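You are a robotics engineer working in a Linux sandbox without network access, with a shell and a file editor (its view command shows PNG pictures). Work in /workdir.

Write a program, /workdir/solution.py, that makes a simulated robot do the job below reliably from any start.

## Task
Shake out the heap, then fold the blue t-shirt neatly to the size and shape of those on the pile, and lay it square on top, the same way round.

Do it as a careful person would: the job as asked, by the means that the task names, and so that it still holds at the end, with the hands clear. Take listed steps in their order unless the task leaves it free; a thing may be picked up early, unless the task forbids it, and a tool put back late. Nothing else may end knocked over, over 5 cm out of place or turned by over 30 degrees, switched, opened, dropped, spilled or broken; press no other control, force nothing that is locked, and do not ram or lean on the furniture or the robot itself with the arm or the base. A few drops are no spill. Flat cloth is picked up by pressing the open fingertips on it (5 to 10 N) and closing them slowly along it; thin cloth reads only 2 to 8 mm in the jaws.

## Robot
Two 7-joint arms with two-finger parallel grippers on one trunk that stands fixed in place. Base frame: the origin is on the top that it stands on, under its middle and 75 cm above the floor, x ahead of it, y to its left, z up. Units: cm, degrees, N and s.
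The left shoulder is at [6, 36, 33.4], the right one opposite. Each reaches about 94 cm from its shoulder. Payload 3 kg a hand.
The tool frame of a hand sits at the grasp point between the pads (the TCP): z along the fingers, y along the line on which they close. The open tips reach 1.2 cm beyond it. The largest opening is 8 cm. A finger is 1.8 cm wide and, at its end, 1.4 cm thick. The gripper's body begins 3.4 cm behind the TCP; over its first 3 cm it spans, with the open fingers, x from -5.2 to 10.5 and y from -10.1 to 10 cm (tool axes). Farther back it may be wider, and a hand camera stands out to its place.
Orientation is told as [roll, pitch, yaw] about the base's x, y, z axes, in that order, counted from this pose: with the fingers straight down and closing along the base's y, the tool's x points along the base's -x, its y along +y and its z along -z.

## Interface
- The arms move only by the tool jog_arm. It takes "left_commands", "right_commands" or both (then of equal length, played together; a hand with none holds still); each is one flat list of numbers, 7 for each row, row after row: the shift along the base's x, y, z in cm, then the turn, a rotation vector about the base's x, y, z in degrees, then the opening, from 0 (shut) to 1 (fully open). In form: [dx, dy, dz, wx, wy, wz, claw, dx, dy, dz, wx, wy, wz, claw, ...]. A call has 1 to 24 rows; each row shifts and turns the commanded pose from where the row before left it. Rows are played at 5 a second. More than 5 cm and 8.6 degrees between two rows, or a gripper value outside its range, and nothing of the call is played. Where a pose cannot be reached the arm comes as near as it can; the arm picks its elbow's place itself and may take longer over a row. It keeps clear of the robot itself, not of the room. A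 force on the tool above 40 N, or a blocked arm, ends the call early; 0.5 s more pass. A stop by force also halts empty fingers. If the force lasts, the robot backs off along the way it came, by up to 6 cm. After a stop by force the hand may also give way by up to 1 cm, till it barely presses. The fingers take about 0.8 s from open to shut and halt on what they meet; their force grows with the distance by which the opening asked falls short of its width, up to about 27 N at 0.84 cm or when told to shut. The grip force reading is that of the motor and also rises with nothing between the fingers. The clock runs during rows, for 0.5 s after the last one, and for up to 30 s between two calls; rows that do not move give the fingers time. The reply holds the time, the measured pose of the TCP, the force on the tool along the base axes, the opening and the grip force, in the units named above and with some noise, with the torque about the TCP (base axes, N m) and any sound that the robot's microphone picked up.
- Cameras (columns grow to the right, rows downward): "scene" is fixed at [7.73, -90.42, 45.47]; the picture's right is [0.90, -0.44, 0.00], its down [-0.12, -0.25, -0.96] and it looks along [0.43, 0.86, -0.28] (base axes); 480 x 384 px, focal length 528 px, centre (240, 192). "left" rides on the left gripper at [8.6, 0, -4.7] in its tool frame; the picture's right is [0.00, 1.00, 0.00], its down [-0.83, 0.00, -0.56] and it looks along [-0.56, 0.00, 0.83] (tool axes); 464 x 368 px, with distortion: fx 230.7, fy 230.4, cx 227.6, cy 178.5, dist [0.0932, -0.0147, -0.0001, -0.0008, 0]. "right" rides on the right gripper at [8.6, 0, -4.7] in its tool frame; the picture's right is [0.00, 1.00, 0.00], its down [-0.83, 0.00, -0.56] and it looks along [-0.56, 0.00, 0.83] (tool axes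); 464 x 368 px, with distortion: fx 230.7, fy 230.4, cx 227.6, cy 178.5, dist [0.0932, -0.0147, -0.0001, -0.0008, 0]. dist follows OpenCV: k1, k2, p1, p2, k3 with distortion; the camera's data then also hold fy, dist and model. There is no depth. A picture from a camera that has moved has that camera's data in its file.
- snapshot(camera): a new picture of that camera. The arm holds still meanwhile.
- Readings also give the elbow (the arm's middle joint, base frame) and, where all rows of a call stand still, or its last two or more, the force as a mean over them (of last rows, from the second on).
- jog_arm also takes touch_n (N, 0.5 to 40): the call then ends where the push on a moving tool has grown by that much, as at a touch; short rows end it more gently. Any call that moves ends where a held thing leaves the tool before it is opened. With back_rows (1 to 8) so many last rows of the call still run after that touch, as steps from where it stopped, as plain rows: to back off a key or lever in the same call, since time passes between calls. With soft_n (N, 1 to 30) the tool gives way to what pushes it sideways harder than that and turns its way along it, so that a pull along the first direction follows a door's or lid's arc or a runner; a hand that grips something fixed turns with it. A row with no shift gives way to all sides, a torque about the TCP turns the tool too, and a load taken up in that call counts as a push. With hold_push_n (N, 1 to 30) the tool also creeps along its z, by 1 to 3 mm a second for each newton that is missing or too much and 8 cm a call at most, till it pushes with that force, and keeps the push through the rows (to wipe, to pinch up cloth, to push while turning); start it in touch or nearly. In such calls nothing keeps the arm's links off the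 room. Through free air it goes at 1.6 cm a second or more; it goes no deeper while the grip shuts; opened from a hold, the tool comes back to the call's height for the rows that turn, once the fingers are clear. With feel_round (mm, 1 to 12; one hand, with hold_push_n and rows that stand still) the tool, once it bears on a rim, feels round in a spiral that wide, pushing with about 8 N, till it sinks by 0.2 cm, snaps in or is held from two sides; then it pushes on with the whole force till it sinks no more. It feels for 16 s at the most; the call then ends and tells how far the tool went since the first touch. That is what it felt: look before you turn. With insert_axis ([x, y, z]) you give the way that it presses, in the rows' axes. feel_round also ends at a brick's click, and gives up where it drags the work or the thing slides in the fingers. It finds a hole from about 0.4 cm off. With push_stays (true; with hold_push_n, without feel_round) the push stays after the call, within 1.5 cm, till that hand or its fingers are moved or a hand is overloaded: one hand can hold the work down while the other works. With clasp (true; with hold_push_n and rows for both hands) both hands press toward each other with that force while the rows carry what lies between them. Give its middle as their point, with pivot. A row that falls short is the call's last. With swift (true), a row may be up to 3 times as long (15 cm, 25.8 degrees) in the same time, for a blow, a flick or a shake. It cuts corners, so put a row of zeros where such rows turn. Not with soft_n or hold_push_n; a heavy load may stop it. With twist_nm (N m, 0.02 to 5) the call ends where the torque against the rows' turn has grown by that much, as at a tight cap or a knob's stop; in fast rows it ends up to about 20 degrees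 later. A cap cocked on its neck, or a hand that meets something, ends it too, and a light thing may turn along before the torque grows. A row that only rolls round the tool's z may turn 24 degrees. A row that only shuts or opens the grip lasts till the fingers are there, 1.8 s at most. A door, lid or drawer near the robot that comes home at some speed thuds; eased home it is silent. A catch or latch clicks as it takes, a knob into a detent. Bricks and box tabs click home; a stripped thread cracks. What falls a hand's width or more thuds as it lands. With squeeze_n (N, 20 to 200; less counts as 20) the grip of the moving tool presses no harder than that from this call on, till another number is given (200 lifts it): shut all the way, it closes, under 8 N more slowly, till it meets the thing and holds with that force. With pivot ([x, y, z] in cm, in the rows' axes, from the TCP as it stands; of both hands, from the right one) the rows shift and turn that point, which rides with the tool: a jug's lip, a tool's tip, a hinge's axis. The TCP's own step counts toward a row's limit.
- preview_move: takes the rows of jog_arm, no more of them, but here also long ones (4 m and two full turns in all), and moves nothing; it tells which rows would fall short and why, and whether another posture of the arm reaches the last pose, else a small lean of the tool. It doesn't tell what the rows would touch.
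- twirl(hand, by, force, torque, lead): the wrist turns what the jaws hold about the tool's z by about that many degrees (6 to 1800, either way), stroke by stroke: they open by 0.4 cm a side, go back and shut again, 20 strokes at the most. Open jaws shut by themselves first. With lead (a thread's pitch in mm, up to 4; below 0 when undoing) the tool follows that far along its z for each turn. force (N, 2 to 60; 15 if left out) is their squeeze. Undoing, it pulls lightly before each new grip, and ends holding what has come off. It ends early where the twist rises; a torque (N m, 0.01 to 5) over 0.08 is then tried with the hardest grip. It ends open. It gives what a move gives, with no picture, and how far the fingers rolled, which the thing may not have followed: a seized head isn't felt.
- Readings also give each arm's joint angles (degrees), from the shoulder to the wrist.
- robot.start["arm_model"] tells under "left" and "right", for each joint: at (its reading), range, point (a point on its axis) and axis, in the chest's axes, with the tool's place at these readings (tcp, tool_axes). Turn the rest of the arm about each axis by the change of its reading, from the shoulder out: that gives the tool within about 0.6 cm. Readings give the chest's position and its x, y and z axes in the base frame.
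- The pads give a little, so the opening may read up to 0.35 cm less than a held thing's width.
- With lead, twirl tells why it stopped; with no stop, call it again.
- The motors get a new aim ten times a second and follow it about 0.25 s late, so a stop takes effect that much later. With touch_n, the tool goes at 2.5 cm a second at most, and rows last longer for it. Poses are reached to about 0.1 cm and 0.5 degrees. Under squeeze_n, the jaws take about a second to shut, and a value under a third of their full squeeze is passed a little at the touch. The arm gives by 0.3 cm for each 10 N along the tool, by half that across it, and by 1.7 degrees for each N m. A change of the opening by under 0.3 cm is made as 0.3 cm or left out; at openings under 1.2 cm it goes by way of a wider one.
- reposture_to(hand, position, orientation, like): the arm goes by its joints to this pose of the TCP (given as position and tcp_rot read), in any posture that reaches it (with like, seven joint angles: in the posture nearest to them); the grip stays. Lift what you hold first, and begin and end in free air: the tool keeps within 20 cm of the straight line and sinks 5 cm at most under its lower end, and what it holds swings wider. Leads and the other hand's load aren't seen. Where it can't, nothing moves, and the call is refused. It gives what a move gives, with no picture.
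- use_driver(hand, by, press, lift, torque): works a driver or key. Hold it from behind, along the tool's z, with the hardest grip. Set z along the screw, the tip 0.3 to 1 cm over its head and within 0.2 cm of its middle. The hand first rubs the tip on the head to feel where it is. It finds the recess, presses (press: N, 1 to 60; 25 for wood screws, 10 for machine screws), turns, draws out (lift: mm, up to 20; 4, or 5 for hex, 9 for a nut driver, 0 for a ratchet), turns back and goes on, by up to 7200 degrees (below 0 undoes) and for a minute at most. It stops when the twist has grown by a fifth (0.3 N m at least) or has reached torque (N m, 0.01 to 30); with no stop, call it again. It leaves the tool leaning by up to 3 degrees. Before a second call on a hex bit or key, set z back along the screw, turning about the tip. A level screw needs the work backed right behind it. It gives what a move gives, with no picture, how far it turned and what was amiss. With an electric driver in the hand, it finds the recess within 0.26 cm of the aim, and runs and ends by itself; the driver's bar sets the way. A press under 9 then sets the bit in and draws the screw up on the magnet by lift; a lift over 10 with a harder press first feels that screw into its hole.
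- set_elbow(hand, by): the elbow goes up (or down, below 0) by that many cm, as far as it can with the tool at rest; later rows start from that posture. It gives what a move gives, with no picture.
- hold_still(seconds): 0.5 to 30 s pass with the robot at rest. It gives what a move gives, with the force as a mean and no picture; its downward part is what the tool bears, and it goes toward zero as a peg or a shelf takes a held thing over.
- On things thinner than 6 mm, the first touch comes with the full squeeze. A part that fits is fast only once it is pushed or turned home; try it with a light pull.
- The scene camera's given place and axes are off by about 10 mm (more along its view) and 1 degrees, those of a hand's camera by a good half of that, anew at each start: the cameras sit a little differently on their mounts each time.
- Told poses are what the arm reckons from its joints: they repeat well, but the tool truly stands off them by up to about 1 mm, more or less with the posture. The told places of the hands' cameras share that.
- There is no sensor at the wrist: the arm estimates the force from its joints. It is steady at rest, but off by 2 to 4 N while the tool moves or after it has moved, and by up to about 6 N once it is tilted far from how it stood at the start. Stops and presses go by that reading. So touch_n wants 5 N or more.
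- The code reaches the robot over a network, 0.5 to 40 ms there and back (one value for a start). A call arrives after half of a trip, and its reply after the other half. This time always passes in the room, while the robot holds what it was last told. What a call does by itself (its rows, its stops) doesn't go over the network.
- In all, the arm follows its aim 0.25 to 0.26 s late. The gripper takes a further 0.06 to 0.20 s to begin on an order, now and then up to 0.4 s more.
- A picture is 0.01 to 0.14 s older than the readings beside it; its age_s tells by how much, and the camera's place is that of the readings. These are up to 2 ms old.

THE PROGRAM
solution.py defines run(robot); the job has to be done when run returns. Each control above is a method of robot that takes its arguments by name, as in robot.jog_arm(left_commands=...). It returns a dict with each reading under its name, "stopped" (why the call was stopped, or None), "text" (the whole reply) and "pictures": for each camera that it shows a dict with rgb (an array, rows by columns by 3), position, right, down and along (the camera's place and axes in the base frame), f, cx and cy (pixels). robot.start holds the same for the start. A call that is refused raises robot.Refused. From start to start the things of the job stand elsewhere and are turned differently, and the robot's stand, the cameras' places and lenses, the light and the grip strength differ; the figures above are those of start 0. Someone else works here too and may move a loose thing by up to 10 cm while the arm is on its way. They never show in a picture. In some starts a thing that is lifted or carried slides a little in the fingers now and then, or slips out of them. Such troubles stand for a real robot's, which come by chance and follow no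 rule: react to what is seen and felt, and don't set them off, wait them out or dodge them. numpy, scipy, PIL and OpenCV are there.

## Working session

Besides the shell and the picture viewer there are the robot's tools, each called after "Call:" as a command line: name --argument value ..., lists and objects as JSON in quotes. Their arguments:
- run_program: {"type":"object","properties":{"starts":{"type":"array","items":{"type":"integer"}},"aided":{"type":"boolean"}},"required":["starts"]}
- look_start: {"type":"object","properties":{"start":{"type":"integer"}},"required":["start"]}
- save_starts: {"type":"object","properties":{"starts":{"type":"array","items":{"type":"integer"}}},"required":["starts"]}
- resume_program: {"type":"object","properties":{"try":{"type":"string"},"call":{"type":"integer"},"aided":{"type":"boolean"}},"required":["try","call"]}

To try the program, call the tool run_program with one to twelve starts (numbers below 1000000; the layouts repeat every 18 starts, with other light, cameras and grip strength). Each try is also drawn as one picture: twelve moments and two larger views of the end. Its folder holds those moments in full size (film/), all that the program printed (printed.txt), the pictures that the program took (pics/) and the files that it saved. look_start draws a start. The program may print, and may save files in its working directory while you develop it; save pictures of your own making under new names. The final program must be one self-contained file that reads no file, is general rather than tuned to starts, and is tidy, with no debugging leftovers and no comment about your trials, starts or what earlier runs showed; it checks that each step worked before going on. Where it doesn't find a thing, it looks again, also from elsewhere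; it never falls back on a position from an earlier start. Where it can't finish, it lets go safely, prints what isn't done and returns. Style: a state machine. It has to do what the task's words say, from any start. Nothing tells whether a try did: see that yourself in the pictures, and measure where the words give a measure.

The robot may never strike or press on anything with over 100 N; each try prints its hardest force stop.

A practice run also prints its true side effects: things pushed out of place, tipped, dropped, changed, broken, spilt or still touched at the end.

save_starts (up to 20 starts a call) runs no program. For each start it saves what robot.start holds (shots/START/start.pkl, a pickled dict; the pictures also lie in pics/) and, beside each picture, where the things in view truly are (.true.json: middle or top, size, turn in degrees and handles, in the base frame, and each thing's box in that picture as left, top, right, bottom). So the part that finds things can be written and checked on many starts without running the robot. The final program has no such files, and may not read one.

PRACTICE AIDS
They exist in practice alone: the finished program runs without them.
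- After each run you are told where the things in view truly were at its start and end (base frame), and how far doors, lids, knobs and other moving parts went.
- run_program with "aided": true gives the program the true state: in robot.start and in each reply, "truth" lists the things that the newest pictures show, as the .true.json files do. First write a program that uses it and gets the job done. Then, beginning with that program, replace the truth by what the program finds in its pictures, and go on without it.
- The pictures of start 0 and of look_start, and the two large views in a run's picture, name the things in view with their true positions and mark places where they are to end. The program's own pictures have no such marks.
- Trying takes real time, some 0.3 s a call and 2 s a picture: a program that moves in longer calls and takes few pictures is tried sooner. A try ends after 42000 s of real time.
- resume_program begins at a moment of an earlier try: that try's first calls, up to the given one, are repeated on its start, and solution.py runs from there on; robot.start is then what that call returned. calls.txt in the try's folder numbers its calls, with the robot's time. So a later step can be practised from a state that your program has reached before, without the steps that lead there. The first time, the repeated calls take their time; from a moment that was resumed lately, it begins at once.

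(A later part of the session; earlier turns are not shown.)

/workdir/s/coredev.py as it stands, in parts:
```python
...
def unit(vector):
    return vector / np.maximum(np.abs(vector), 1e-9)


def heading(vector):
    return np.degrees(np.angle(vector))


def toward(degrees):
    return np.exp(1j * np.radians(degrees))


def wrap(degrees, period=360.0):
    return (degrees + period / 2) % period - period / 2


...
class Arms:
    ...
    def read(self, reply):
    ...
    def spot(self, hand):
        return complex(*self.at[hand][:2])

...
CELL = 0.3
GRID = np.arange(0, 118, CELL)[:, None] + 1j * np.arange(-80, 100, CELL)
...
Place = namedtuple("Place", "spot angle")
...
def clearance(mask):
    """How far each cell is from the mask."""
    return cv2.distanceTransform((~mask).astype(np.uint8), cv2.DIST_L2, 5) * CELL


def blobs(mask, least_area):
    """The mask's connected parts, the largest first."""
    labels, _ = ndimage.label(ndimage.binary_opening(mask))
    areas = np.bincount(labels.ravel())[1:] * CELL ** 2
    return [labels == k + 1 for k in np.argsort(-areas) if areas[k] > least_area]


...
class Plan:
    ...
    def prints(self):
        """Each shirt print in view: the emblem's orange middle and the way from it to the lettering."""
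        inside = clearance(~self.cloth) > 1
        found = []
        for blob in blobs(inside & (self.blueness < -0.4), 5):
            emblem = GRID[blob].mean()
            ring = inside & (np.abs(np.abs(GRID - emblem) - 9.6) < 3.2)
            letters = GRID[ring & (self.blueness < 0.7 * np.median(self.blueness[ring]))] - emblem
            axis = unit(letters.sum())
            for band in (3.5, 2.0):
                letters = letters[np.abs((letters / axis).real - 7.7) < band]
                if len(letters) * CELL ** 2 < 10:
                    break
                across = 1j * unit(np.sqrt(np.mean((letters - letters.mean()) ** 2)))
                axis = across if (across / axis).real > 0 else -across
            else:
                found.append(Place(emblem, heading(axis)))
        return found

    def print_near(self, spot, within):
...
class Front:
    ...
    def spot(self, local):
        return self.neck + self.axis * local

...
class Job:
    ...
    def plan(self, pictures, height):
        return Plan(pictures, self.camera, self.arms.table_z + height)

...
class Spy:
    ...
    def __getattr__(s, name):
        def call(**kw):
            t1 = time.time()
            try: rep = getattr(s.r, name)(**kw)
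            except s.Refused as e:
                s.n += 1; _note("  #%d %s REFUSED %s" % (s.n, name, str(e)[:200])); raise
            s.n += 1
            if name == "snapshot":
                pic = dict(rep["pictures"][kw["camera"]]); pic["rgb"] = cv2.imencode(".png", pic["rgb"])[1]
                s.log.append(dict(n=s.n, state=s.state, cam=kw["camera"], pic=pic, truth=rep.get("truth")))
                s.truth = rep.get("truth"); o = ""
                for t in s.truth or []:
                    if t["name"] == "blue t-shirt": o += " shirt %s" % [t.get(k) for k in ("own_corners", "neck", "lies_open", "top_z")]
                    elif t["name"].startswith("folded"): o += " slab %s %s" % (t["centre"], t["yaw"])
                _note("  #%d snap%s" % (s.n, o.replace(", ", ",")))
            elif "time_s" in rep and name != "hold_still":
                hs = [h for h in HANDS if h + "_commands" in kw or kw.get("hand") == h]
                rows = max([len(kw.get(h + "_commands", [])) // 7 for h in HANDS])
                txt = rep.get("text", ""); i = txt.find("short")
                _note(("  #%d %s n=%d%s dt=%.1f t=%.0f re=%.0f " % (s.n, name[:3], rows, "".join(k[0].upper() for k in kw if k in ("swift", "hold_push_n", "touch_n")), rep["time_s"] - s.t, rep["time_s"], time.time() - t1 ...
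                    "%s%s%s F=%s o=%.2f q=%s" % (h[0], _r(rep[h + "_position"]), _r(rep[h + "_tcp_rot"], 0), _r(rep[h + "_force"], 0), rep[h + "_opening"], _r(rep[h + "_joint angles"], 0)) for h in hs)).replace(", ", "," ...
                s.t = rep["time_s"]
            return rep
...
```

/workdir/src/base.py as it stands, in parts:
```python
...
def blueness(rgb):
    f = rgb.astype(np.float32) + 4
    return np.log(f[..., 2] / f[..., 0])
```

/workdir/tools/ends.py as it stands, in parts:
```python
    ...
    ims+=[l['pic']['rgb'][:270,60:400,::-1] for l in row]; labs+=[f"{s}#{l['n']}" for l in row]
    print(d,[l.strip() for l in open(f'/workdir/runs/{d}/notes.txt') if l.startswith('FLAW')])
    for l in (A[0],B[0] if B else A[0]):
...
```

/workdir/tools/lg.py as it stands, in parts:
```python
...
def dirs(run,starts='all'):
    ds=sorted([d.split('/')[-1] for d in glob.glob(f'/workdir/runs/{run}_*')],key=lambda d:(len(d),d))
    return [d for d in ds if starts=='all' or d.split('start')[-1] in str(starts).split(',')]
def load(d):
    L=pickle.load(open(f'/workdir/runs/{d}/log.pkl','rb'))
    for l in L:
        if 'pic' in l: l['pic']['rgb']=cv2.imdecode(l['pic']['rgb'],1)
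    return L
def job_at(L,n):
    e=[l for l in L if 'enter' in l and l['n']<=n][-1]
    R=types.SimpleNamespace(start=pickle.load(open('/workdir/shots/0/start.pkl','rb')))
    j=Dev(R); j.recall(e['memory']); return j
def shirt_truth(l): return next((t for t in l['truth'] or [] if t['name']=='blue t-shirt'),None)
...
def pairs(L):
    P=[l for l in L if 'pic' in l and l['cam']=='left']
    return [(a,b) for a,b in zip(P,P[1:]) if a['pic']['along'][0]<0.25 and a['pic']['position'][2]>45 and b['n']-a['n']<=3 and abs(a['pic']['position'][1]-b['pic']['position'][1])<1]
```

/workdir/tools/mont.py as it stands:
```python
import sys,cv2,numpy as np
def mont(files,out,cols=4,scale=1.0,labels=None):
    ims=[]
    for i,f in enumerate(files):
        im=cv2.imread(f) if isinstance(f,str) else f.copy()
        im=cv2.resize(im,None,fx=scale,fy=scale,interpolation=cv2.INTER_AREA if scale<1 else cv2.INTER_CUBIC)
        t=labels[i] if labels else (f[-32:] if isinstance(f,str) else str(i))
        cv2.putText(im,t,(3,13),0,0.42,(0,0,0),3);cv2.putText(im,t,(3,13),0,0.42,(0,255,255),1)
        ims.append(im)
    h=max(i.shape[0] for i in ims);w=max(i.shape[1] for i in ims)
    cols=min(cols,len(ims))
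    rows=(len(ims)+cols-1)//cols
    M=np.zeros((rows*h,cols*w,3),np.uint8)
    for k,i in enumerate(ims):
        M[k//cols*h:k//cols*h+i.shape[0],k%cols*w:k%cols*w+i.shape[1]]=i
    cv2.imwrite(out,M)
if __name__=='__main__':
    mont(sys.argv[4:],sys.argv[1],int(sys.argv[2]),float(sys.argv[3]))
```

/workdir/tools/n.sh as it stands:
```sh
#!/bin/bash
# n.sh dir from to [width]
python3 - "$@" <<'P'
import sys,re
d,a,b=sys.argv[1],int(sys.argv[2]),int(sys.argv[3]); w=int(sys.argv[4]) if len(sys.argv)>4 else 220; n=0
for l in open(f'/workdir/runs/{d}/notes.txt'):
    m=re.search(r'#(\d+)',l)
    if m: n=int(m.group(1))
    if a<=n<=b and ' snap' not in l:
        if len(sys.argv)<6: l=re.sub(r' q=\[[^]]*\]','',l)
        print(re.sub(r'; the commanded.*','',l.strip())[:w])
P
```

View /workdir/view/a.png

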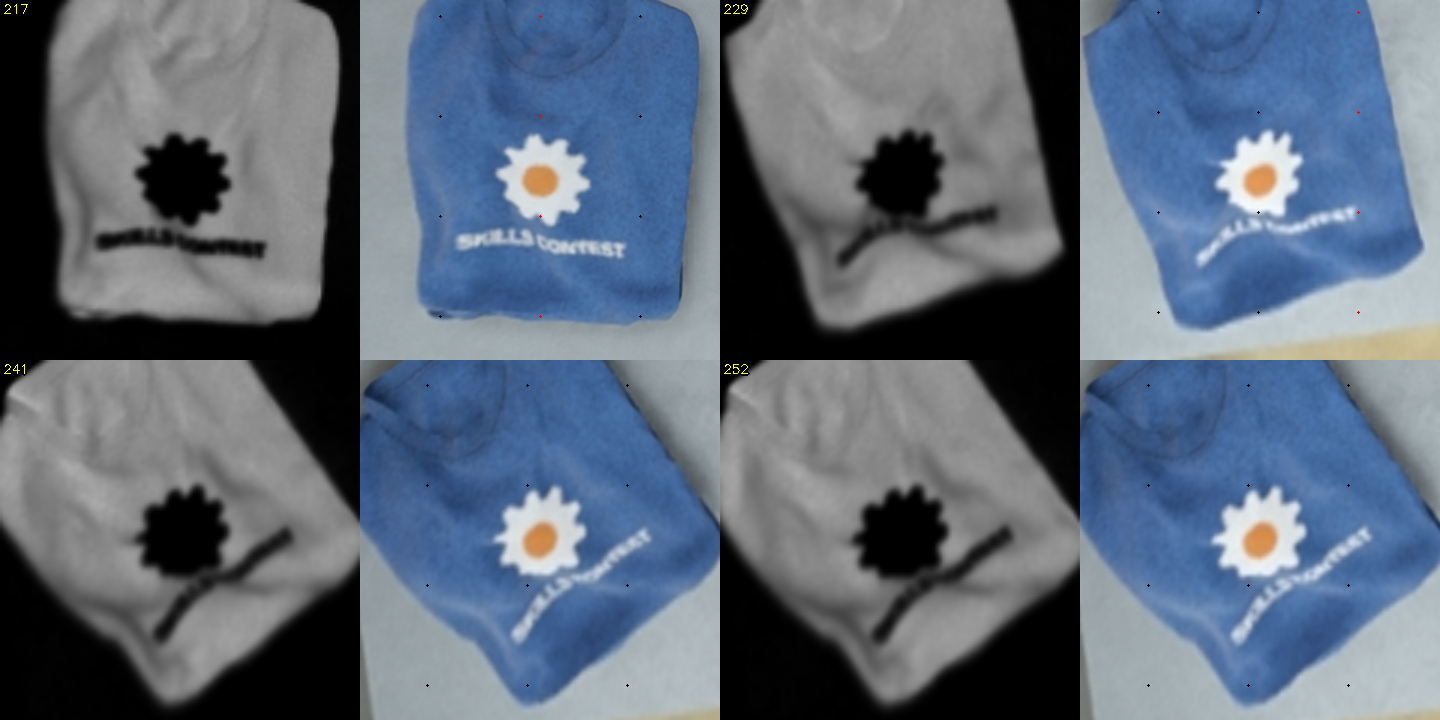

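```bash
cd /workdir && cat tools/ed.py && cp s/2_vision.py /tmp/2_old.py && python3 - <<'E'
import sys; sys.path.insert(0,'tools')
from ed import *
s=open('s/2_vision.py').read()
a=s.index("            ring = inside &"); b=s.index("        return found\n")
s=s[:a]+'''            ring = inside & (np.abs(np.abs(GRID - emblem) - 9.5) < 3.3)
            letters = GRID[ring & (self.blueness < 0.7 * np.median(self.blueness[ring]))] - emblem
            off_line = np.abs((letters / unit(lines)).real - np.abs(lines))
            best = np.count_nonzero(off_line < 1.2, axis=1).argmax()
            letters = letters[off_line[best] < 2]
            if len(letters) * CELL ** 2 >= 10:
                across = heading(np.mean((letters - letters.mean()) ** 2)) / 2 + 90
                found.append(Place(emblem, wrap(heading(lines[best, 0]) + wrap(across - heading(lines[best, 0]), 180))))
'''+s[b:]
s=s.replace('''        inside = clearance(~self.cloth) > 1
''','''        inside = clearance(~self.cloth) > 1
        lines = np.outer(np.arange(5.5, 9.1, 0.5), toward(np.arange(0, 360, 4))).reshape(-1, 1)
''')
open('s/2_vision.py','w').write(s)
E
cat > /tmp/p2.py <<'E'
import sys; sys.path.insert(0,'/workdir/tools')
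from lg import *
import coredev
def old(self):
        inside = clearance(~self.cloth) > 1
        found = []
        for blob in blobs(inside & (self.blueness < -0.4), 5):
            emblem = GRID[blob].mean()
            ring = inside & (np.abs(np.abs(GRID - emblem) - 9.6) < 3.2)
            letters = GRID[ring & (self.blueness < 0.7 * np.median(self.blueness[ring]))] - emblem
            axis = unit(letters.sum())
            for band in (3.5, 2.0):
                letters = letters[np.abs((letters / axis).real - 7.7) < band]
                if len(letters) * CELL ** 2 < 10:
                    break
                across = 1j * unit(np.sqrt(np.mean((letters - letters.mean()) ** 2)))
                axis = across if (across / axis).real > 0 else -across
            else:
                found.append(Place(emblem, heading(axis)))
        return found
from multiprocessing import Pool
def one(d):
    L=load(d); out=[]
    for a,b in pairs(L):
        j=job_at(L,max(b['n'],40))
        pl=j.plan([a['pic'],b['pic']],j.pile_height if b['state'] in('fetch_pile','return_pile','make_room','survey') else 0.6)
        o={round(p.spot.real,2):p for p in old(pl)}; n={round(p.spot.real,2):p for p in pl.prints()}
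        for k in set(o)|set(n):
            if k in o and k in n:
                e=wrap(o[k].angle-n[k].angle); out.append(e)
                if abs(e)>1: print(d,b['n'],b['state'],rr(o[k]),rr(n[k]))
            else: print(d,b['n'],b['state'],'only',rr(o.get(k)),rr(n.get(k)))
    return out
with Pool(6) as P: R=np.concatenate(P.map(one,dirs('034')+dirs('032')+dirs('031')))
print(len(R),np.percentile(abs(R),[50,90,97]))
E
cd /tmp && time python3 p2.py
```

```text
def sub(f,a,b):
    f='/workdir/s/'+{1:'1_arms',2:'2_vision',3:'3_pile',4:'4_job','d':'dev'}[f]+'.py'
    s=open(f).read(); assert s.count(a)>=1,(f,a); open(f,'w').write(s.replace(a,b))
def between(f,a,b,new):
    f='/workdir/s/'+{1:'1_arms',2:'2_vision',3:'3_pile',4:'4_job','d':'dev'}[f]+'.py'
    s=open(f).read(); i=s.index(a); j=s.index(b,i+1); open(f,'w').write(s[:i]+new+s[j:])
032_start128 40 assess [(51.9, 59.3), 0.8] [(51.9, 59.3), 6.4]
032_start128 52 assess [(51.9, 59.3), 1.5] [(51.9, 59.3), 6.5]
032_start128 64 assess [(51.9, 59.3), 0.6] [(51.9, 59.3), 6.6]
032_start128 76 assess [(51.9, 59.3), 1.8] [(51.9, 59.3), 6.9]
032_start128 92 assess [(51.9, 59.3), 2.2] [(51.9, 59.3), 6.9]
032_start128 111 assess [(52.0, 59.4), 0.5] [(52.0, 59.4), 6.4]
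032_start128 123 assess [(51.9, 59.4), 0.8] [(51.9, 59.4), 6.6]
032_start128 134 assess [(51.9, 59.3), 1.2] [(51.9, 59.3), 6.5]
032_start128 158 assess [(52.0, 59.3), 0.6] [(52.0, 59.3), 6.2]
032_start128 164 fetch_pile [(35.9, 1.8), 5.0] [(35.9, 1.8), 1.1]
031_start111 6 survey [(56.6, 53.3), 9.4] [(56.6, 53.3), 10.5]
031_start111 30 assess [(57.8, 55.9), 8.9] [(57.8, 55.9), 11.0]
031_start111 42 assess [(57.7, 55.9), 9.1] [(57.7, 55.9), 11.2]
031_start111 54 assess [(57.8, 55.9), 8.0] [(57.8, 55.9), 10.0]
031_start111 72 assess [(57.7, 55.9), 10.1] [(57.7, 55.9), 12.0]
031_start111 91 assess [(57.8, 55.8), 8.9] [(57.8, 55.8), 10.9]
031_start111 104 assess [(57.7, 55.8), 8.6] [(57.7, 55.8), 10.7]
031_start111 117 assess [(57.7, 55.9), 7.8] [(57.7, 55.9), 10.0]
031_start111 128 assess [(57.8, 55.8), 8.6] [(57.8, 55.8), 10.5]
031_start111 139 assess [(57.8, 55.9), 8.4] [(57.8, 55.9), 10.8]
032_start126 132 assess [(41.9, -17.7), 128.2] [(41.9, -17.7), 131.4]
034_start151 43 assess only None [(58.6, -23.9), -152.7]
032_start132 160 fetch_pile [(35.0, -3.5), 0.6] [(35.0, -3.5), -0.5]
032_start132 170 fetch_pile [(35.1, -3.3), -11.8] [(35.1, -3.3), -0.6]
032_start132 237 take_off [(86.6, -1.4), -3.4] [(86.6, -1.4), -1.7]
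031_start120 153 assess [(46.3, -16.6), 134.8] [(46.3, -16.6), 137.9]
031_start125 180 fetch_pile [(36.3, 1.2), 2.2] [(36.3, 1.2), 0.6]
031_start125 189 fetch_pile [(36.3, 1.1), 1.9] [(36.3, 1.1), 0.8]
034_start149 229 return_pile [(76.8, -9.8), -30.1] [(76.8, -9.8), 13.4]
034_start149 241 return_pile [(75.5, -18.7), -11.0] [(75.5, -18.7), 36.6]
034_start149 252 return_pile [(75.5, -18.8), -10.5] [(75.5, -18.8), 36.7]
034_start149 261 return_pile [(75.5, -18.8), -11.3] [(75.5, -18.8), 36.9]
034_start149 270 return_pile [(75.5, -18.9), -11.6] [(75.5, -18.9), 37.9]
034_start149 279 return_pile [(75.4, -19.0), -11.5] [(75.4, -19.0), 38.4]
034_start149 290 return_pile [(75.4, -19.0), -12.1] [(75.4, -19.0), 38.1]
034_start149 299 return_pile [(75.4, -19.0), -11.5] [(75.4, -19.0), 37.0]
034_start149 308 return_pile [(75.4, -19.0), -11.4] [(75.4, -19.0), 37.2]
034_start149 319 return_pile [(75.4, -19.1), -13.5] [(75.4, -19.1), 36.9]
034_start149 328 return_pile [(75.2, -19.1), -11.5] [(75.2, -19.1), 38.2]
034_start149 337 return_pile [(75.3, -19.1), -11.8] [(75.3, -19.1), 38.4]
034_start149 348 return_pile [(75.3, -19.2), -12.0] [(75.3, -19.2), 38.4]
034_start149 357 return_pile [(75.2, -19.2), -10.9] [(75.2, -19.2), 38.4]
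034_start152 98 assess [(40.0, 2.5), -3.7] [(40.0, 2.5), -2.7]
442 [1.14645856e-02 4.83712240e-01 3.61092961e+01]
real	0m12.021s
user	0m20.508s
sys	0m3.029s
```

```bash
cd /workdir && cat > tools/draws.py <<'E'
import sys; sys.path.insert(0,'/workdir/tools')
from lg import *
import re,os
for run in sys.argv[1:]:
  for d in dirs(run):
    if not os.path.exists(f'/workdir/runs/{d}/log.pkl'): continue
    L=pickle.load(open(f'/workdir/runs/{d}/log.pkl','rb')); N=open(f'/workdir/runs/{d}/notes.txt').read().split('\n')
    for e in L:
        if e.get('enter')!='draw': continue
        P=[l for l in L if 'pic' in l and l['n']>e['n']]
        pre=[p for p in P if p['state']=='draw' and p['n']<e['n']+9] or [l for l in L if 'pic' in l and l['n']<=e['n']][-1:]
        post=[p for p in P if p['state']=='inspect'][:3]
        if not post or not post[0]['truth']: continue
        t0=shirt_truth(pre[0]); t1=shirt_truth(post[0])
        sl=[t for p in post for t in p['truth'] if t['name'].startswith('folded')]
        if not sl or not t0: continue
        sl=max(sl,key=lambda t:t['centre'][2]); c=complex(*sl['centre'][:2]); ax=toward(sl['yaw']-90)
        C=lambda p:complex(*p[:2])
        i=next(k for k,l in enumerate(N) if l.startswith('STATE draw after #%d'%e['n']))
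        H=[l for l in N[i:i+16] if re.search(r'n=\d+S?H',l)][0]; k=N.index(H)
        g=lambda l:[complex(*map(float,m)) for m in re.findall(r' [lr]\[([-\d.]+),([-\d.]+),',l)]
        o=lambda l:re.findall(r'o=([\d.]+)',l)
        g0=g(H); k2=next(m for m in range(k+1,k+5) if 'o=4.' in N[m] or 'o=5' in N[m] or 'o=3' in N[m])-1; g1=g(N[k2])
        def frame(t,gs):
            m=np.mean(gs); a=unit((gs[0]-gs[1])/1j); cs=sorted([(C(p)-m)/a for p in t['corners']],key=lambda z:(z.real>-15,-z.imag))
            return 'neck %s corners %s hem %s top %.1f'%(rr((C(t['neck'])-m)/a),rr(cs),rr(np.mean([(C(p)-m)/a for p in t['own_corners'][:2]])),t['top_z'])
        print(d,e['n'],'pile',rr(c),sl['yaw']-90,'| grip mid',rr(np.mean(g0)),rr(heading((g0[0]-g0[1])/1j)),'-> in pile',rr((np.mean(g1)-c)/ax),rr(heading((g1[0]-g1[1])/1j/ax)),o(H),o(N[k2]),'NECK',rr((C(t1['neck'])-c)/ax))
        print('    pre ',frame(t0,g0)); print('    post',frame(t1,g1))
E
cd /tmp && python3 /workdir/tools/draws.py 028 029 030 031 032 033 034 2>&1 | sed 's/, /,/g'
```

```text
031_start109 194 pile (73.9,-1.1) 1.0 | grip mid (49.3,-0.9) 0.5 -> in pile (14.4,0.1) 0.2 ['0.97','0.84'] ['0.92','0.71'] NECK (-16.2,0.8)
    pre  neck (-31.1,0.0) corners [(-30.6,13.3),(-29.5,-13.4),(1.6,13.6),(2.9,-11.6)] hem (-15.5,-0.2) top 4.4
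    post neck (-30.5,0.8) corners [(-29.7,14.1),(-29.1,-14.0),(3.0,13.6),(2.2,-13.0)] hem (-24.5,2.7) top 6.8
031_start111 165 pile (72.7,1.1) 4.0 | grip mid (48.2,0.4) 4.0 -> in pile (14.3,-0.1) -0.8 ['0.95','0.68'] ['0.86','0.65'] NECK (-15.6,-0.5)
    pre  neck (-31.3,0.2) corners [(-30.2,13.4),(-30.5,-13.3),(3.4,12.8),(1.1,-13.6)] hem (-14.2,1.1) top 4.0
    post neck (-29.8,-0.8) corners [(-28.8,12.9),(-27.7,-14.8),(2.5,12.8),(2.4,-14.1)] hem (-26.9,3.0) top 7.2
031_start112 202 pile (74.9,-0.4) -2.0 | grip mid (49.5,-0.3) 1.0 -> in pile (14.0,0.7) 2.2 ['0.78','0.78'] ['0.70','0.70'] NECK (-16.7,-0.7)
    pre  neck (-32.4,-0.4) corners [(-32.1,14.0),(-30.7,-13.3),(1.2,13.7),(1.4,-13.6)] hem (-14.0,-1.4) top 4.9
    post neck (-30.8,-0.2) corners [(-29.5,15.8),(-29.4,-13.5),(3.8,13.4),(3.2,-13.8)] hem (-24.8,-0.3) top 7.8
031_start123 200 pile (73.8,1.0) -1.0 | grip mid (49.2,1.4) 0.2 -> in pile (15.5,0.4) 0.3 ['0.68','0.74'] ['0.65','0.65'] NECK (-16.6,0.9)
    pre  neck (-33.1,-0.1) corners [(-31.2,14.5),(-32.1,-12.8),(2.7,13.0),(0.4,-13.2)] hem (-11.4,0.8) top 4.6
    post neck (-32.2,0.7) corners [(-29.4,15.3),(-30.6,-13.6),(3.3,13.2),(2.1,-14.0)] hem (-25.4,1.4) top 7.2
031_start125 220 pile (74.5,0.9) 1.0 | grip mid (49.5,1.1) 0.7 -> in pile (14.6,-0.0) 0.4 ['0.74','0.83'] ['0.70','0.77'] NECK (-16.4,-0.4)
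    pre  neck (-31.3,0.7) corners [(-29.6,13.5),(-30.5,-13.6),(0.9,13.0),(1.5,-13.3)] hem (-15.8,-0.1) top 5.1
    post neck (-31.0,-0.2) corners [(-29.9,12.7),(-28.6,-15.8),(2.2,13.3),(3.0,-13.9)] hem (-25.9,-0.2) top 7.0
032_start128 215 pile (74.5,-0.4) -4.0 | grip mid (49.9,0.5) -1.7 -> in pile (15.6,0.5) 1.8 ['1.47','1.40'] ['0.70','0.55'] NECK (-17.4,0.7)
    pre  neck (-33.5,0.5) corners [(-32.5,13.8),(-32.6,-12.4),(2.9,13.0),(1.8,-13.0)] hem (-15.4,0.7) top 4.6
    post neck (-32.9,1.2) corners [(-31.1,15.1),(-30.9,-13.2),(3.7,13.0),(3.6,-12.6)] hem (-24.8,-0.3) top 7.2
032_start132 211 pile (75.3,-0.1) -1.0 | grip mid (48.7,0.1) 0.0 -> in pile (15.5,0.5) 2.0 ['0.57','0.40'] ['0.55','0.38'] NECK (-18.3,-0.5)
    pre  neck (-34.3,0.4) corners [(-32.1,13.9),(-32.3,-13.8),(2.6,12.6),(1.6,-12.6)] hem (-14.9,1.2) top 6.9
    post neck (-33.8,0.2) corners [(-30.1,14.9),(-30.1,-15.1),(5.2,12.0),(3.7,-13.6)] hem (-22.8,2.3) top 10.0
032_start135 280 pile (75.7,1.8) -1.0 | grip mid (50.6,1.2) 1.2 -> in pile (16.4,0.3) 0.8 ['0.71','0.81'] ['0.68','0.78'] NECK (-17.6,0.2)
    pre  neck (-35.0,-0.5) corners [(-31.4,14.1),(-33.4,-14.3),(2.4,13.1),(1.5,-13.5)] hem (-17.8,-0.0) top 4.6
    post neck (-34.1,0.4) corners [(-29.6,15.8),(-31.7,-14.7),(5.2,12.8),(3.7,-13.8)] hem (-22.4,1.0) top 6.9
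032_start137 211 pile (75.1,1.5) 1.0 | grip mid (50.5,0.2) 2.5 -> in pile (15.6,0.4) 1.2 ['1.04','0.45'] ['0.95','0.43'] NECK (-16.4,0.1)
    pre  neck (-33.4,0.5) corners [(-32.1,13.7),(-32.9,-12.7),(2.3,13.1),(1.2,-12.7)] hem (-18.7,1.9) top 3.7
    post neck (-32.0,0.4) corners [(-30.8,13.5),(-30.7,-14.4),(4.6,13.2),(3.5,-13.2)] hem (-23.1,2.4) top 6.9
033_start132 196 pile (73.7,-0.5) -1.0 | grip mid (48.3,0.3) -1.0 -> in pile (15.3,0.1) 1.0 ['0.45','0.65'] ['0.42','0.55'] NECK (-18.4,0.3)
    pre  neck (-33.8,0.4) corners [(-31.3,14.1),(-32.0,-13.8),(1.4,13.4),(2.2,-13.0)] hem (-15.2,0.8) top 6.4
    post neck (-33.7,0.7) corners [(-30.2,14.9),(-31.1,-13.4),(3.1,13.8),(3.9,-13.2)] hem (-24.3,1.7) top 8.3
034_start144 168 pile (75.0,1.3) -1.0 | grip mid (50.4,1.0) 1.8 -> in pile (14.5,0.3) 0.5 ['0.62','0.84'] ['0.31','0.80'] NECK (-16.2,0.7)
    pre  neck (-32.5,0.2) corners [(-30.8,14.8),(-31.5,-13.3),(2.9,11.0),(1.9,-13.4)] hem (-16.3,-0.8) top 3.9
    post neck (-30.7,0.7) corners [(-29.0,15.1),(-29.1,-14.6),(3.3,12.3),(4.2,-13.2)] hem (-25.3,-1.5) top 6.7
034_start149 194 pile (73.4,0.3) -3.0 | grip mid (48.6,1.1) -1.7 -> in pile (14.5,0.4) 1.3 ['0.66','0.66'] ['0.62','0.43'] NECK (-19.8,-1.1)
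    pre  neck (-33.4,-0.7) corners [(-30.8,13.6),(-30.5,-13.1),(3.1,12.8),(2.1,-13.5)] hem (-14.3,0.7) top 7.1
    post neck (-34.2,-0.7) corners [(-29.5,14.4),(-29.4,-14.9),(3.7,12.8),(3.1,-13.5)] hem (-23.0,0.7) top 8.9
034_start152 207 pile (74.9,0.5) -3.0 | grip mid (50.2,2.0) -2.7 -> in pile (14.4,0.3) 1.1 ['1.24','1.44'] ['0.66','0.70'] NECK (-16.3,-3.1)
    pre  neck (-32.4,-0.8) corners [(-31.4,13.6),(-30.7,-14.8),(1.4,12.5),(2.8,-12.2)] hem (-17.3,-0.6) top 3.4
    post neck (-30.7,-2.8) corners [(-30.3,12.9),(-27.1,-16.8),(3.8,13.1),(4.6,-12.8)] hem (-24.0,-1.5) top 7.0
034_start157 166 pile (74.9,-0.4) -1.0 | grip mid (49.5,-0.8) 0.5 -> in pile (15.1,0.0) 0.8 ['0.80','0.84'] ['0.36','0.72'] NECK (-17.0,1.2)
    pre  neck (-32.6,1.7) corners [(-31.1,15.1),(-31.7,-12.9),(0.6,13.3),(0.6,-12.8)] hem (-17.0,-0.8) top 5.0
    post neck (-32.1,1.6) corners [(-30.9,15.1),(-29.1,-14.6),(3.0,13.5),(2.7,-13.7)] hem (-25.3,-1.1) top 7.2
```

```bash
cd /workdir && ls runs/034_start149/film/ && python3 - <<'E'
import cv2,glob,numpy as np
out=[]
for d in ('034_start149','034_start157'):
    fs=sorted(glob.glob(f'runs/{d}/film/*'))
    ims=[cv2.imread(f) for f in fs if 'scene' in f or True]
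    print([i.shape for i in ims])
    r=[cv2.resize(i[i.shape[0]//3:],(560,300),interpolation=cv2.INTER_CUBIC) for i in ims[7:13]]
    out+= [np.hstack(r[:3]),np.hstack(r[3:])]
cv2.imwrite('view/a.png',np.vstack(out))
E
tools/n.sh 034_start149 129 209 200
```

```text
00_0s.png
01_23s.png
02_49s.png
03_76s.png
04_102s.png
05_144s.png
06_194s.png
07_252s.png
08_313s.png
09_393s.png
10_487s.png
11_587s.png
[(400, 640, 3), (400, 640, 3), (400, 640, 3), (400, 640, 3), (400, 640, 3), (400, 640, 3), (400, 640, 3), (400, 640, 3), (400, 640, 3), (400, 640, 3), (400, 640, 3), (400, 640, 3)]
[(400, 640, 3), (400, 640, 3), (400, 640, 3), (400, 640, 3), (400, 640, 3), (400, 640, 3), (400, 640, 3), (400, 640, 3), (400, 640, 3), (400, 640, 3), (400, 640, 3), (400, 640, 3)]
FLAW 15.27 [[(47.8, 1.6), -1.5], (67.6, 48.6), 5.3] emblem (21.9, -0.3) tips 14.9
STATE fold_side after #129 t=238 grips={'right': (79.1, -11.4), 'left': (19.6, -10.6)} pile=[(65.0, 60.9), -2.3]
#130 jog n=8S dt=3.8 t=241 re=2 l[19.5,-10.6,11.7][0,0,-1] F=[2,0,1] o=4.02 r[79.1,-11.3,11.7][0,0,178] F=[0,-1,1] o=3.98
#131 jog n=6 dt=1.7 t=243 re=4 l[19.5,-10.6,1.7][0,0,-1] F=[2,-1,-1] o=4.02 r[79.1,-11.4,1.8][0,0,178] F=[1,-1,1] o=3.98
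#132 jog n=8H dt=8.5 t=252 re=72 l[19.6,-10.7,1.1][0,0,-1] F=[2,0,7] o=0.51 r[79.2,-11.4,1.1][0,0,178] F=[0,1,7] o=0.27
#133 jog n=17S dt=5.4 t=257 re=63 l[18.9,-10.6,1.4][0,0,-1] F=[2,0,2] o=0.51 r[79.8,-11.4,1.3][-1,2,179] F=[0,1,2] o=0.27
#134 jog n=3 dt=1.5 t=258 re=13 l[18.9,-10.5,7.4][0,0,-1] F=[2,0,-2] o=3.51 r[79.8,-11.4,7.3][-1,2,179] F=[0,0,1] o=3.47
STATE assess after #134 t=258 grips= pile=[(65.0, 60.9), -2.3]
#135 jog n=9S dt=2.7 t=261 re=3 l[39.0,2.9,59.0][0,24,0] F=[2,-2,-2] o=8.00 r[39.0,-44.9,40.0][0,0,20] F=[1,1,0] o=7.96
#138 jog n=2S dt=2.0 t=263 re=1 l[47.0,3.0,58.0][0,-4,0] F=[0,-2,-1] o=8.00 r[39.0,-45.0,40.1][0,0,20] F=[1,0,1] o=7.96
FLAW 14.93 [[(47.9, 6.4), -3.8], (67.9, 35.6), 4.3] emblem (22.2, -0.3) tips 14.6
STATE fold_side after #140 t=263 grips={'left': (78.2, 11.7), 'right': (20.0, 15.3)} pile=[(65.0, 60.9), -2.3]
#141 jog n=9S dt=3.6 t=267 re=2 l[78.3,11.7,11.8][0,0,-179] F=[1,-2,1] o=4.02 r[20.0,15.3,11.7][0,0,-3] F=[1,0,1] o=3.98
#142 rep n=0 dt=4.8 t=272 re=3 r[20.0,15.3,11.7][0,0,-3] F=[-1,0,1] o=3.98
#143 jog n=6 dt=1.7 t=273 re=5 l[78.2,11.7,1.8][0,0,-179] F=[0,0,1] o=4.02 r[19.9,15.3,1.8][0,0,-3] F=[0,0,2] o=3.98
#144 jog n=8H dt=7.7 t=281 re=73 l[78.4,11.7,1.1][0,0,-179] F=[1,-1,7] o=0.43 r[19.9,15.3,1.1][0,0,-4] F=[1,0,6] o=0.27
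#145 jog n=17S dt=3.9 t=285 re=43 l[79.0,11.6,1.3][0,0,-178] F=[1,-1,0] o=0.23 r[19.1,15.3,1.5][0,0,-4] F=[-1,-1,3] o=0.27
#146 jog n=3 dt=1.5 t=286 re=15 l[79.0,11.7,7.2][0,0,-178] F=[0,-2,0] o=3.51 r[19.2,15.2,7.4][0,0,-4] F=[1,1,1] o=3.47
STATE assess after #146 t=286 grips= pile=[(65.0, 60.9), -2.3]
#147 jog n=10S dt=2.5 t=289 re=3 l[39.0,3.0,59.0][0,24,0] F=[2,0,-1] o=8.00 r[39.0,-44.9,40.1][0,0,20] F=[-1,1,0] o=8.00
#148 rep n=0 dt=2.7 t=292 re=2 r[39.0,-45.0,40.0][0,0,20] F=[0,0,2] o=8.00
#151 jog n=2S dt=2.1 t=294 re=1 l[47.0,3.0,58.1][0,-4,0] F=[1,-2,1] o=8.00 r[39.0,-45.0,40.0][0,0,20] F=[0,0,2] o=8.00
FLAW 14.53 [[(47.3, 1.5), -2.0], (67.6, 25.6), 1.4] emblem (22.1, 0.0) tips 14.5
STATE fold_bottom after #153 t=294 grips={'left': (51.1, 12.1), 'right': (50.8, -9.2)} pile=[(65.0, 60.9), -2.3]
#154 jog n=5S dt=2.7 t=296 re=1 l[51.0,12.2,12.0][0,0,-90] F=[1,-1,-1] o=3.98 r[50.8,-9.2,12.0][0,0,90] F=[-1,0,1] o=4.02
#155 jog n=6 dt=1.8 t=298 re=6 l[51.1,12.1,2.0][0,0,-91] F=[0,-1,0] o=3.98 r[50.9,-9.3,2.1][0,0,89] F=[-1,0,2] o=4.02
#156 jog n=9H dt=8.1 t=306 re=78 l[51.1,12.0,1.1][0,0,-90] F=[2,-1,7] o=0.70 r[50.9,-9.2,1.1][0,0,89] F=[0,0,7] o=0.20
#157 jog n=22S dt=5.1 t=311 re=51 l[51.1,12.3,1.5][0,0,-90] F=[0,0,4] o=0.66 r[50.8,-9.5,1.5][0,0,89] F=[-1,0,2] o=0.20
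#158 jog n=3 dt=2.1 t=313 re=18 l[51.1,12.4,7.4][0,0,-90] F=[1,-2,-1] o=3.55 r[50.8,-9.6,7.4][0,0,89] F=[1,0,0] o=3.51
STATE assess after #158 t=313 grips= pile=[(65.0, 60.9), -2.3]
#159 jog n=6S dt=1.7 t=315 re=2 l[38.9,3.0,59.0][0,23,0] F=[1,-2,0] o=7.96 r[38.9,-44.9,40.1][0,0,20] F=[0,2,0] o=8.00
#162 jog n=2S dt=2.1 t=317 re=1 l[47.0,3.1,58.1][0,-3,0] F=[1,-1,0] o=7.96 r[39.1,-45.0,40.0][0,0,20] F=[0,1,1] o=8.00
FLAW 0.88 [[(33.5, 1.6), -1.4], (36.1, 28.3), 1.3] emblem (21.0, 0.2) tips 12.7
STATE fetch_pile after #164 t=317 grips={'left': (51.1, 12.1), 'right': (50.8, -9.2)} pile=[(65.0, 60.9), -2.3]
#165 jog n=5S dt=2.5 t=320 re=1 l[39.0,54.9,59.0][0,24,0] F=[1,-2,1] o=7.96 r[39.0,-45.1,40.0][0,0,20] F=[0,0,1] o=8.00
#168 jog n=2S dt=1.9 t=322 re=1 l[47.0,55.0,58.0][0,-4,0] F=[2,-1,1] o=7.96 r[38.9,-45.0,40.0][0,0,20] F=[0,0,0] o=8.00
PUSH [(65.0, 61.1), -2.3] -> [(69.4, 26.3), 16.6] off -2.2
#171 jog n=5S dt=3.8 t=325 re=2 l[63.7,79.6,14.4][0,-22,-92] F=[-1,-1,1] o=7.96 r[39.0,-45.0,40.0][0,0,20] F=[-1,0,0] o=8.00
#172 jog n=3 dt=1.8 t=327 re=1 l[63.5,79.6,7.3][0,-22,-92] F=[0,-1,0] o=7.96
#173 jog n=5T dt=2.6 t=330 re=1 l[63.5,79.6,2.4][0,-22,-93] F=[1,-1,0] o=7.96
#174 jog n=4 dt=1.3 t=331 re=1 l[63.3,76.6,1.3][0,-22,-92] F=[2,-1,2] o=7.96
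#175 jog n=12 dt=2.8 t=334 re=5 l[62.9,40.4,1.4][0,-22,-73] F=[0,-1,-1] o=7.96
#176 jog n=2 dt=1.0 t=335 re=1 l[61.9,43.4,1.2][0,-22,-73] F=[0,-2,-1] o=7.96
#177 jog n=7S dt=2.0 t=337 re=1 l[38.9,26.4,59.0][0,24,0] F=[1,-1,-1] o=7.96 r[39.0,-45.0,40.0][0,0,20] F=[-1,0,-1] o=8.00
#180 jog n=2S dt=2.7 t=340 re=1 l[47.1,26.2,57.9][0,-4,0] F=[1,0,0] o=7.96 r[39.0,-45.0,40.0][0,0,20] F=[-1,0,0] o=8.00
PUSH [(71.0, 26.3), 20.5] -> [(73.6, 0.7), -5.8] off 3.7
#183 jog n=5S dt=2.7 t=342 re=1 l[69.0,45.0,14.3][0,-22,-72] F=[-1,-1,0] o=7.96 r[39.0,-45.0,40.0][0,0,20] F=[0,0,0] o=8.00
#184 jog n=2 dt=0.9 t=343 re=1 l[69.1,45.1,7.5][0,-22,-73] F=[0,0,0] o=7.96
#185 jog n=6T dt=2.6 t=346 re=2 l[69.0,45.0,2.3][0,-22,-73] F=[0,-1,0] o=7.96
#186 jog n=4 dt=1.3 t=347 re=1 l[70.0,42.1,1.3][0,-22,-73] F=[-1,-2,1] o=7.96
#187 jog n=9 dt=2.3 t=349 re=3 l[78.8,15.7,1.3][0,-22,-96] F=[1,-1,-1] o=7.96
#188 jog n=2 dt=1.1 t=350 re=1 l[79.2,18.7,1.3][0,-22,-96] F=[0,-2,0] o=7.96
#189 jog n=8S dt=2.1 t=353 re=1 l[39.0,0.7,59.0][0,23,1] F=[3,0,0] o=7.96 r[38.9,-45.0,40.0][0,0,20] F=[2,0,1] o=8.00
#192 jog n=2S dt=2.7 t=355 re=1 l[46.9,0.7,58.0][0,-3,-1] F=[0,-1,0] o=7.96 r[39.1,-45.0,40.1][0,0,20] F=[1,0,1] o=8.00
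STATE draw after #194 t=355 grips={'left': (51.1, 12.1), 'right': (50.8, -9.2)} pile=[(73.1, 0.4), -1.9]
#195 jog n=2S dt=2.9 t=358 re=1 l[39.1,3.0,58.9][0,24,0] F=[2,-2,0] o=7.96 r[38.9,-45.0,39.9][0,0,20] F=[1,0,1] o=8.00
#198 jog n=2S dt=1.9 t=360 re=1 l[47.0,3.0,58.1][0,-4,0] F=[2,0,-1] o=7.96 r[39.0,-45.0,40.0][0,0,20] F=[1,0,1] o=8.00
FLAW 0.88 [[(33.5, 1.5), -1.4], (36.1, 28.5), 1.3] emblem (21.0, 0.2) tips 12.8
#201 jog n=5S dt=2.8 t=363 re=1 l[48.9,12.8,12.3][0,0,-91] F=[0,-2,-1] o=4.95 r[48.3,-10.6,12.3][0,0,89] F=[0,0,1] o=4.99
#202 jog n=6 dt=1.7 t=365 re=7 l[48.9,12.8,2.3][0,0,-91] F=[2,-1,0] o=4.95 r[48.3,-10.7,2.3][0,0,89] F=[0,0,3] o=4.99
#203 jog n=10H dt=8.7 t=373 re=100 l[49.0,12.8,1.4][0,0,-91] F=[2,0,7] o=0.66 r[48.3,-10.6,1.5][0,0,89] F=[-1,0,7] o=0.66
#204 jog n=22 dt=5.0 t=378 re=60 l[88.2,11.9,8.8][26,-6,-93] F=[-1,-1,0] o=0.62 r[87.5,-12.1,8.8][-22,-7,90] F=[-1,1,1] o=0.43
#205 jog n=3 dt=1.7 t=380 re=14 l[88.3,12.0,14.8][26,-6,-93] F=[1,-1,0] o=4.52 r[87.6,-12.1,14.8][-22,-7,89] F=[0,0,0] o=4.52
STATE pat after #205 t=380 grips={'left': (51.1, 12.1), 'right': (50.8, -9.2)} pile=[(73.1, 0.4), -1.9]
#206 jog n=6S dt=2.7 t=383 re=2 l[70.3,0.7,15.1][0,0,-29] F=[3,-1,0] o=8.00 r[39.0,-45.0,40.0][0,0,20] F=[0,0,1] o=8.00
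#207 jog n=24 dt=6.1 t=389 re=50 l[83.9,-0.1,7.8][0,-30,-25] F=[0,-1,0] o=8.00
#208 jog n=5 dt=1.5 t=390 re=16 l[84.2,0.0,11.0][0,-30,-25] F=[0,-2,0] o=8.00
STATE inspect after #208 t=390 grips={'left': (51.1, 12.1), 'right': (50.8, -9.2)} pile=[(73.1, 0.4), -1.9]
#209 jog n=4S dt=1.7 t=392 re=1 l[53.5,15.1,22.1][0,-1,-37] F=[1,-1,-1] o=8.00 r[39.0,-45.0,40.1][0,0,20] F=[0,0,1] o=8.00Traceback (most recent call last):
  File "<stdin>", line 9, in <module>
    return _nx.concatenate(arrs, 0, dtype=dtype, casting=casting)
           ~~~~~~~~~~~~~~~^^^^^^^^^^^^^^^^^^^^^^^^^^^^^^^^^^^^^^^
ValueError: all the input array dimensions except for the concatenation axis must match exactly, but along dimension 1, the array at index 0 has size 1680 and the array at index 1 has size 1120
```

View /workdir/view/a.png

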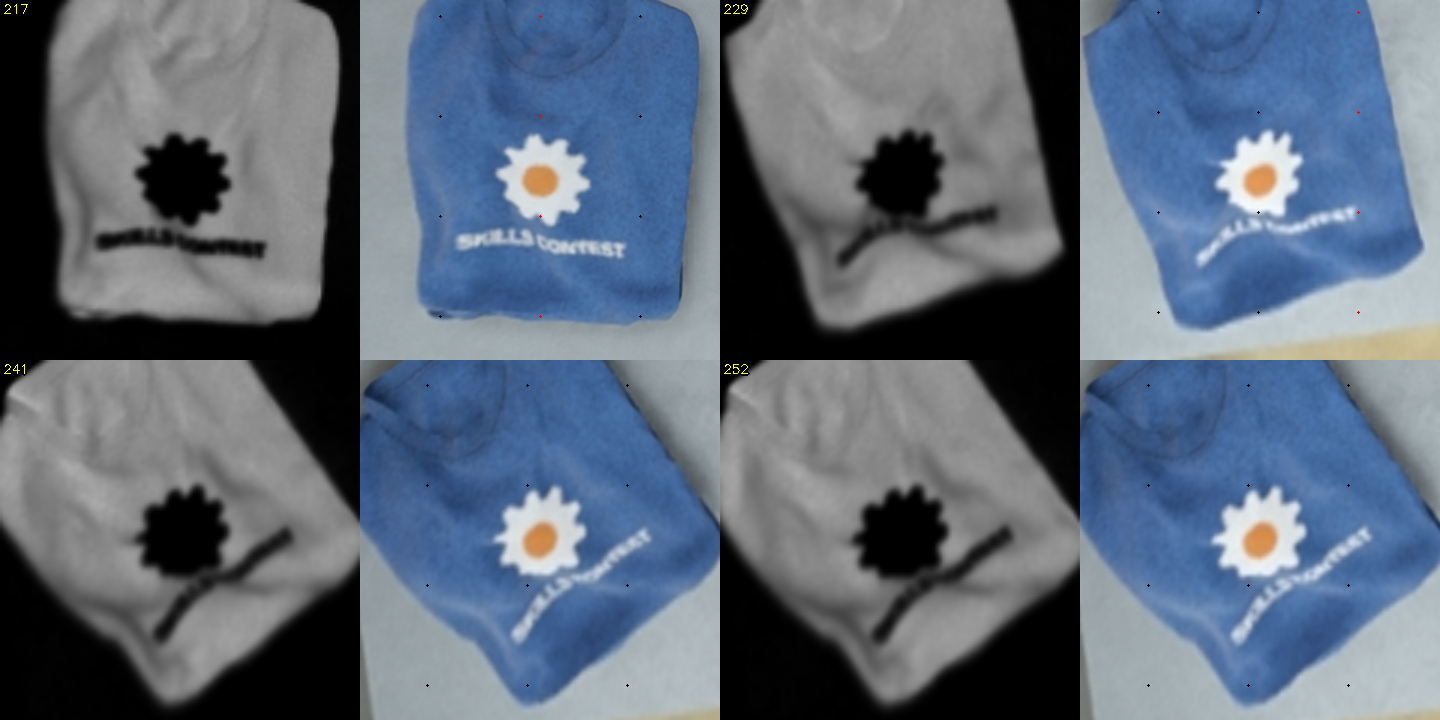

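```bash
cd /workdir && python3 - <<'E'
import cv2,glob,numpy as np
out=[]
for d,ks in (('034_start149',(8,9,11)),('033_start132',(7,9,11)),('034_start157',(7,8,9))):
    fs=sorted(glob.glob(f'runs/{d}/film/*'))
    r=[cv2.resize(cv2.imread(fs[k])[170:,70:570],(560,258),interpolation=cv2.INTER_CUBIC) for k in ks]
    out+= [np.hstack(r)]
a=cv2.imread('runs/034_start149/film/09_393s.png')[215:315,250:490];b=cv2.imread('runs/034_start149/film/11_587s.png')[240:370,320:570]
out.append(np.hstack([cv2.resize(x,(840,400),interpolation=cv2.INTER_CUBIC) for x in (a,b)]))
cv2.imwrite('view/a.png',np.vstack(out))
E
```

```text
(no output)
```

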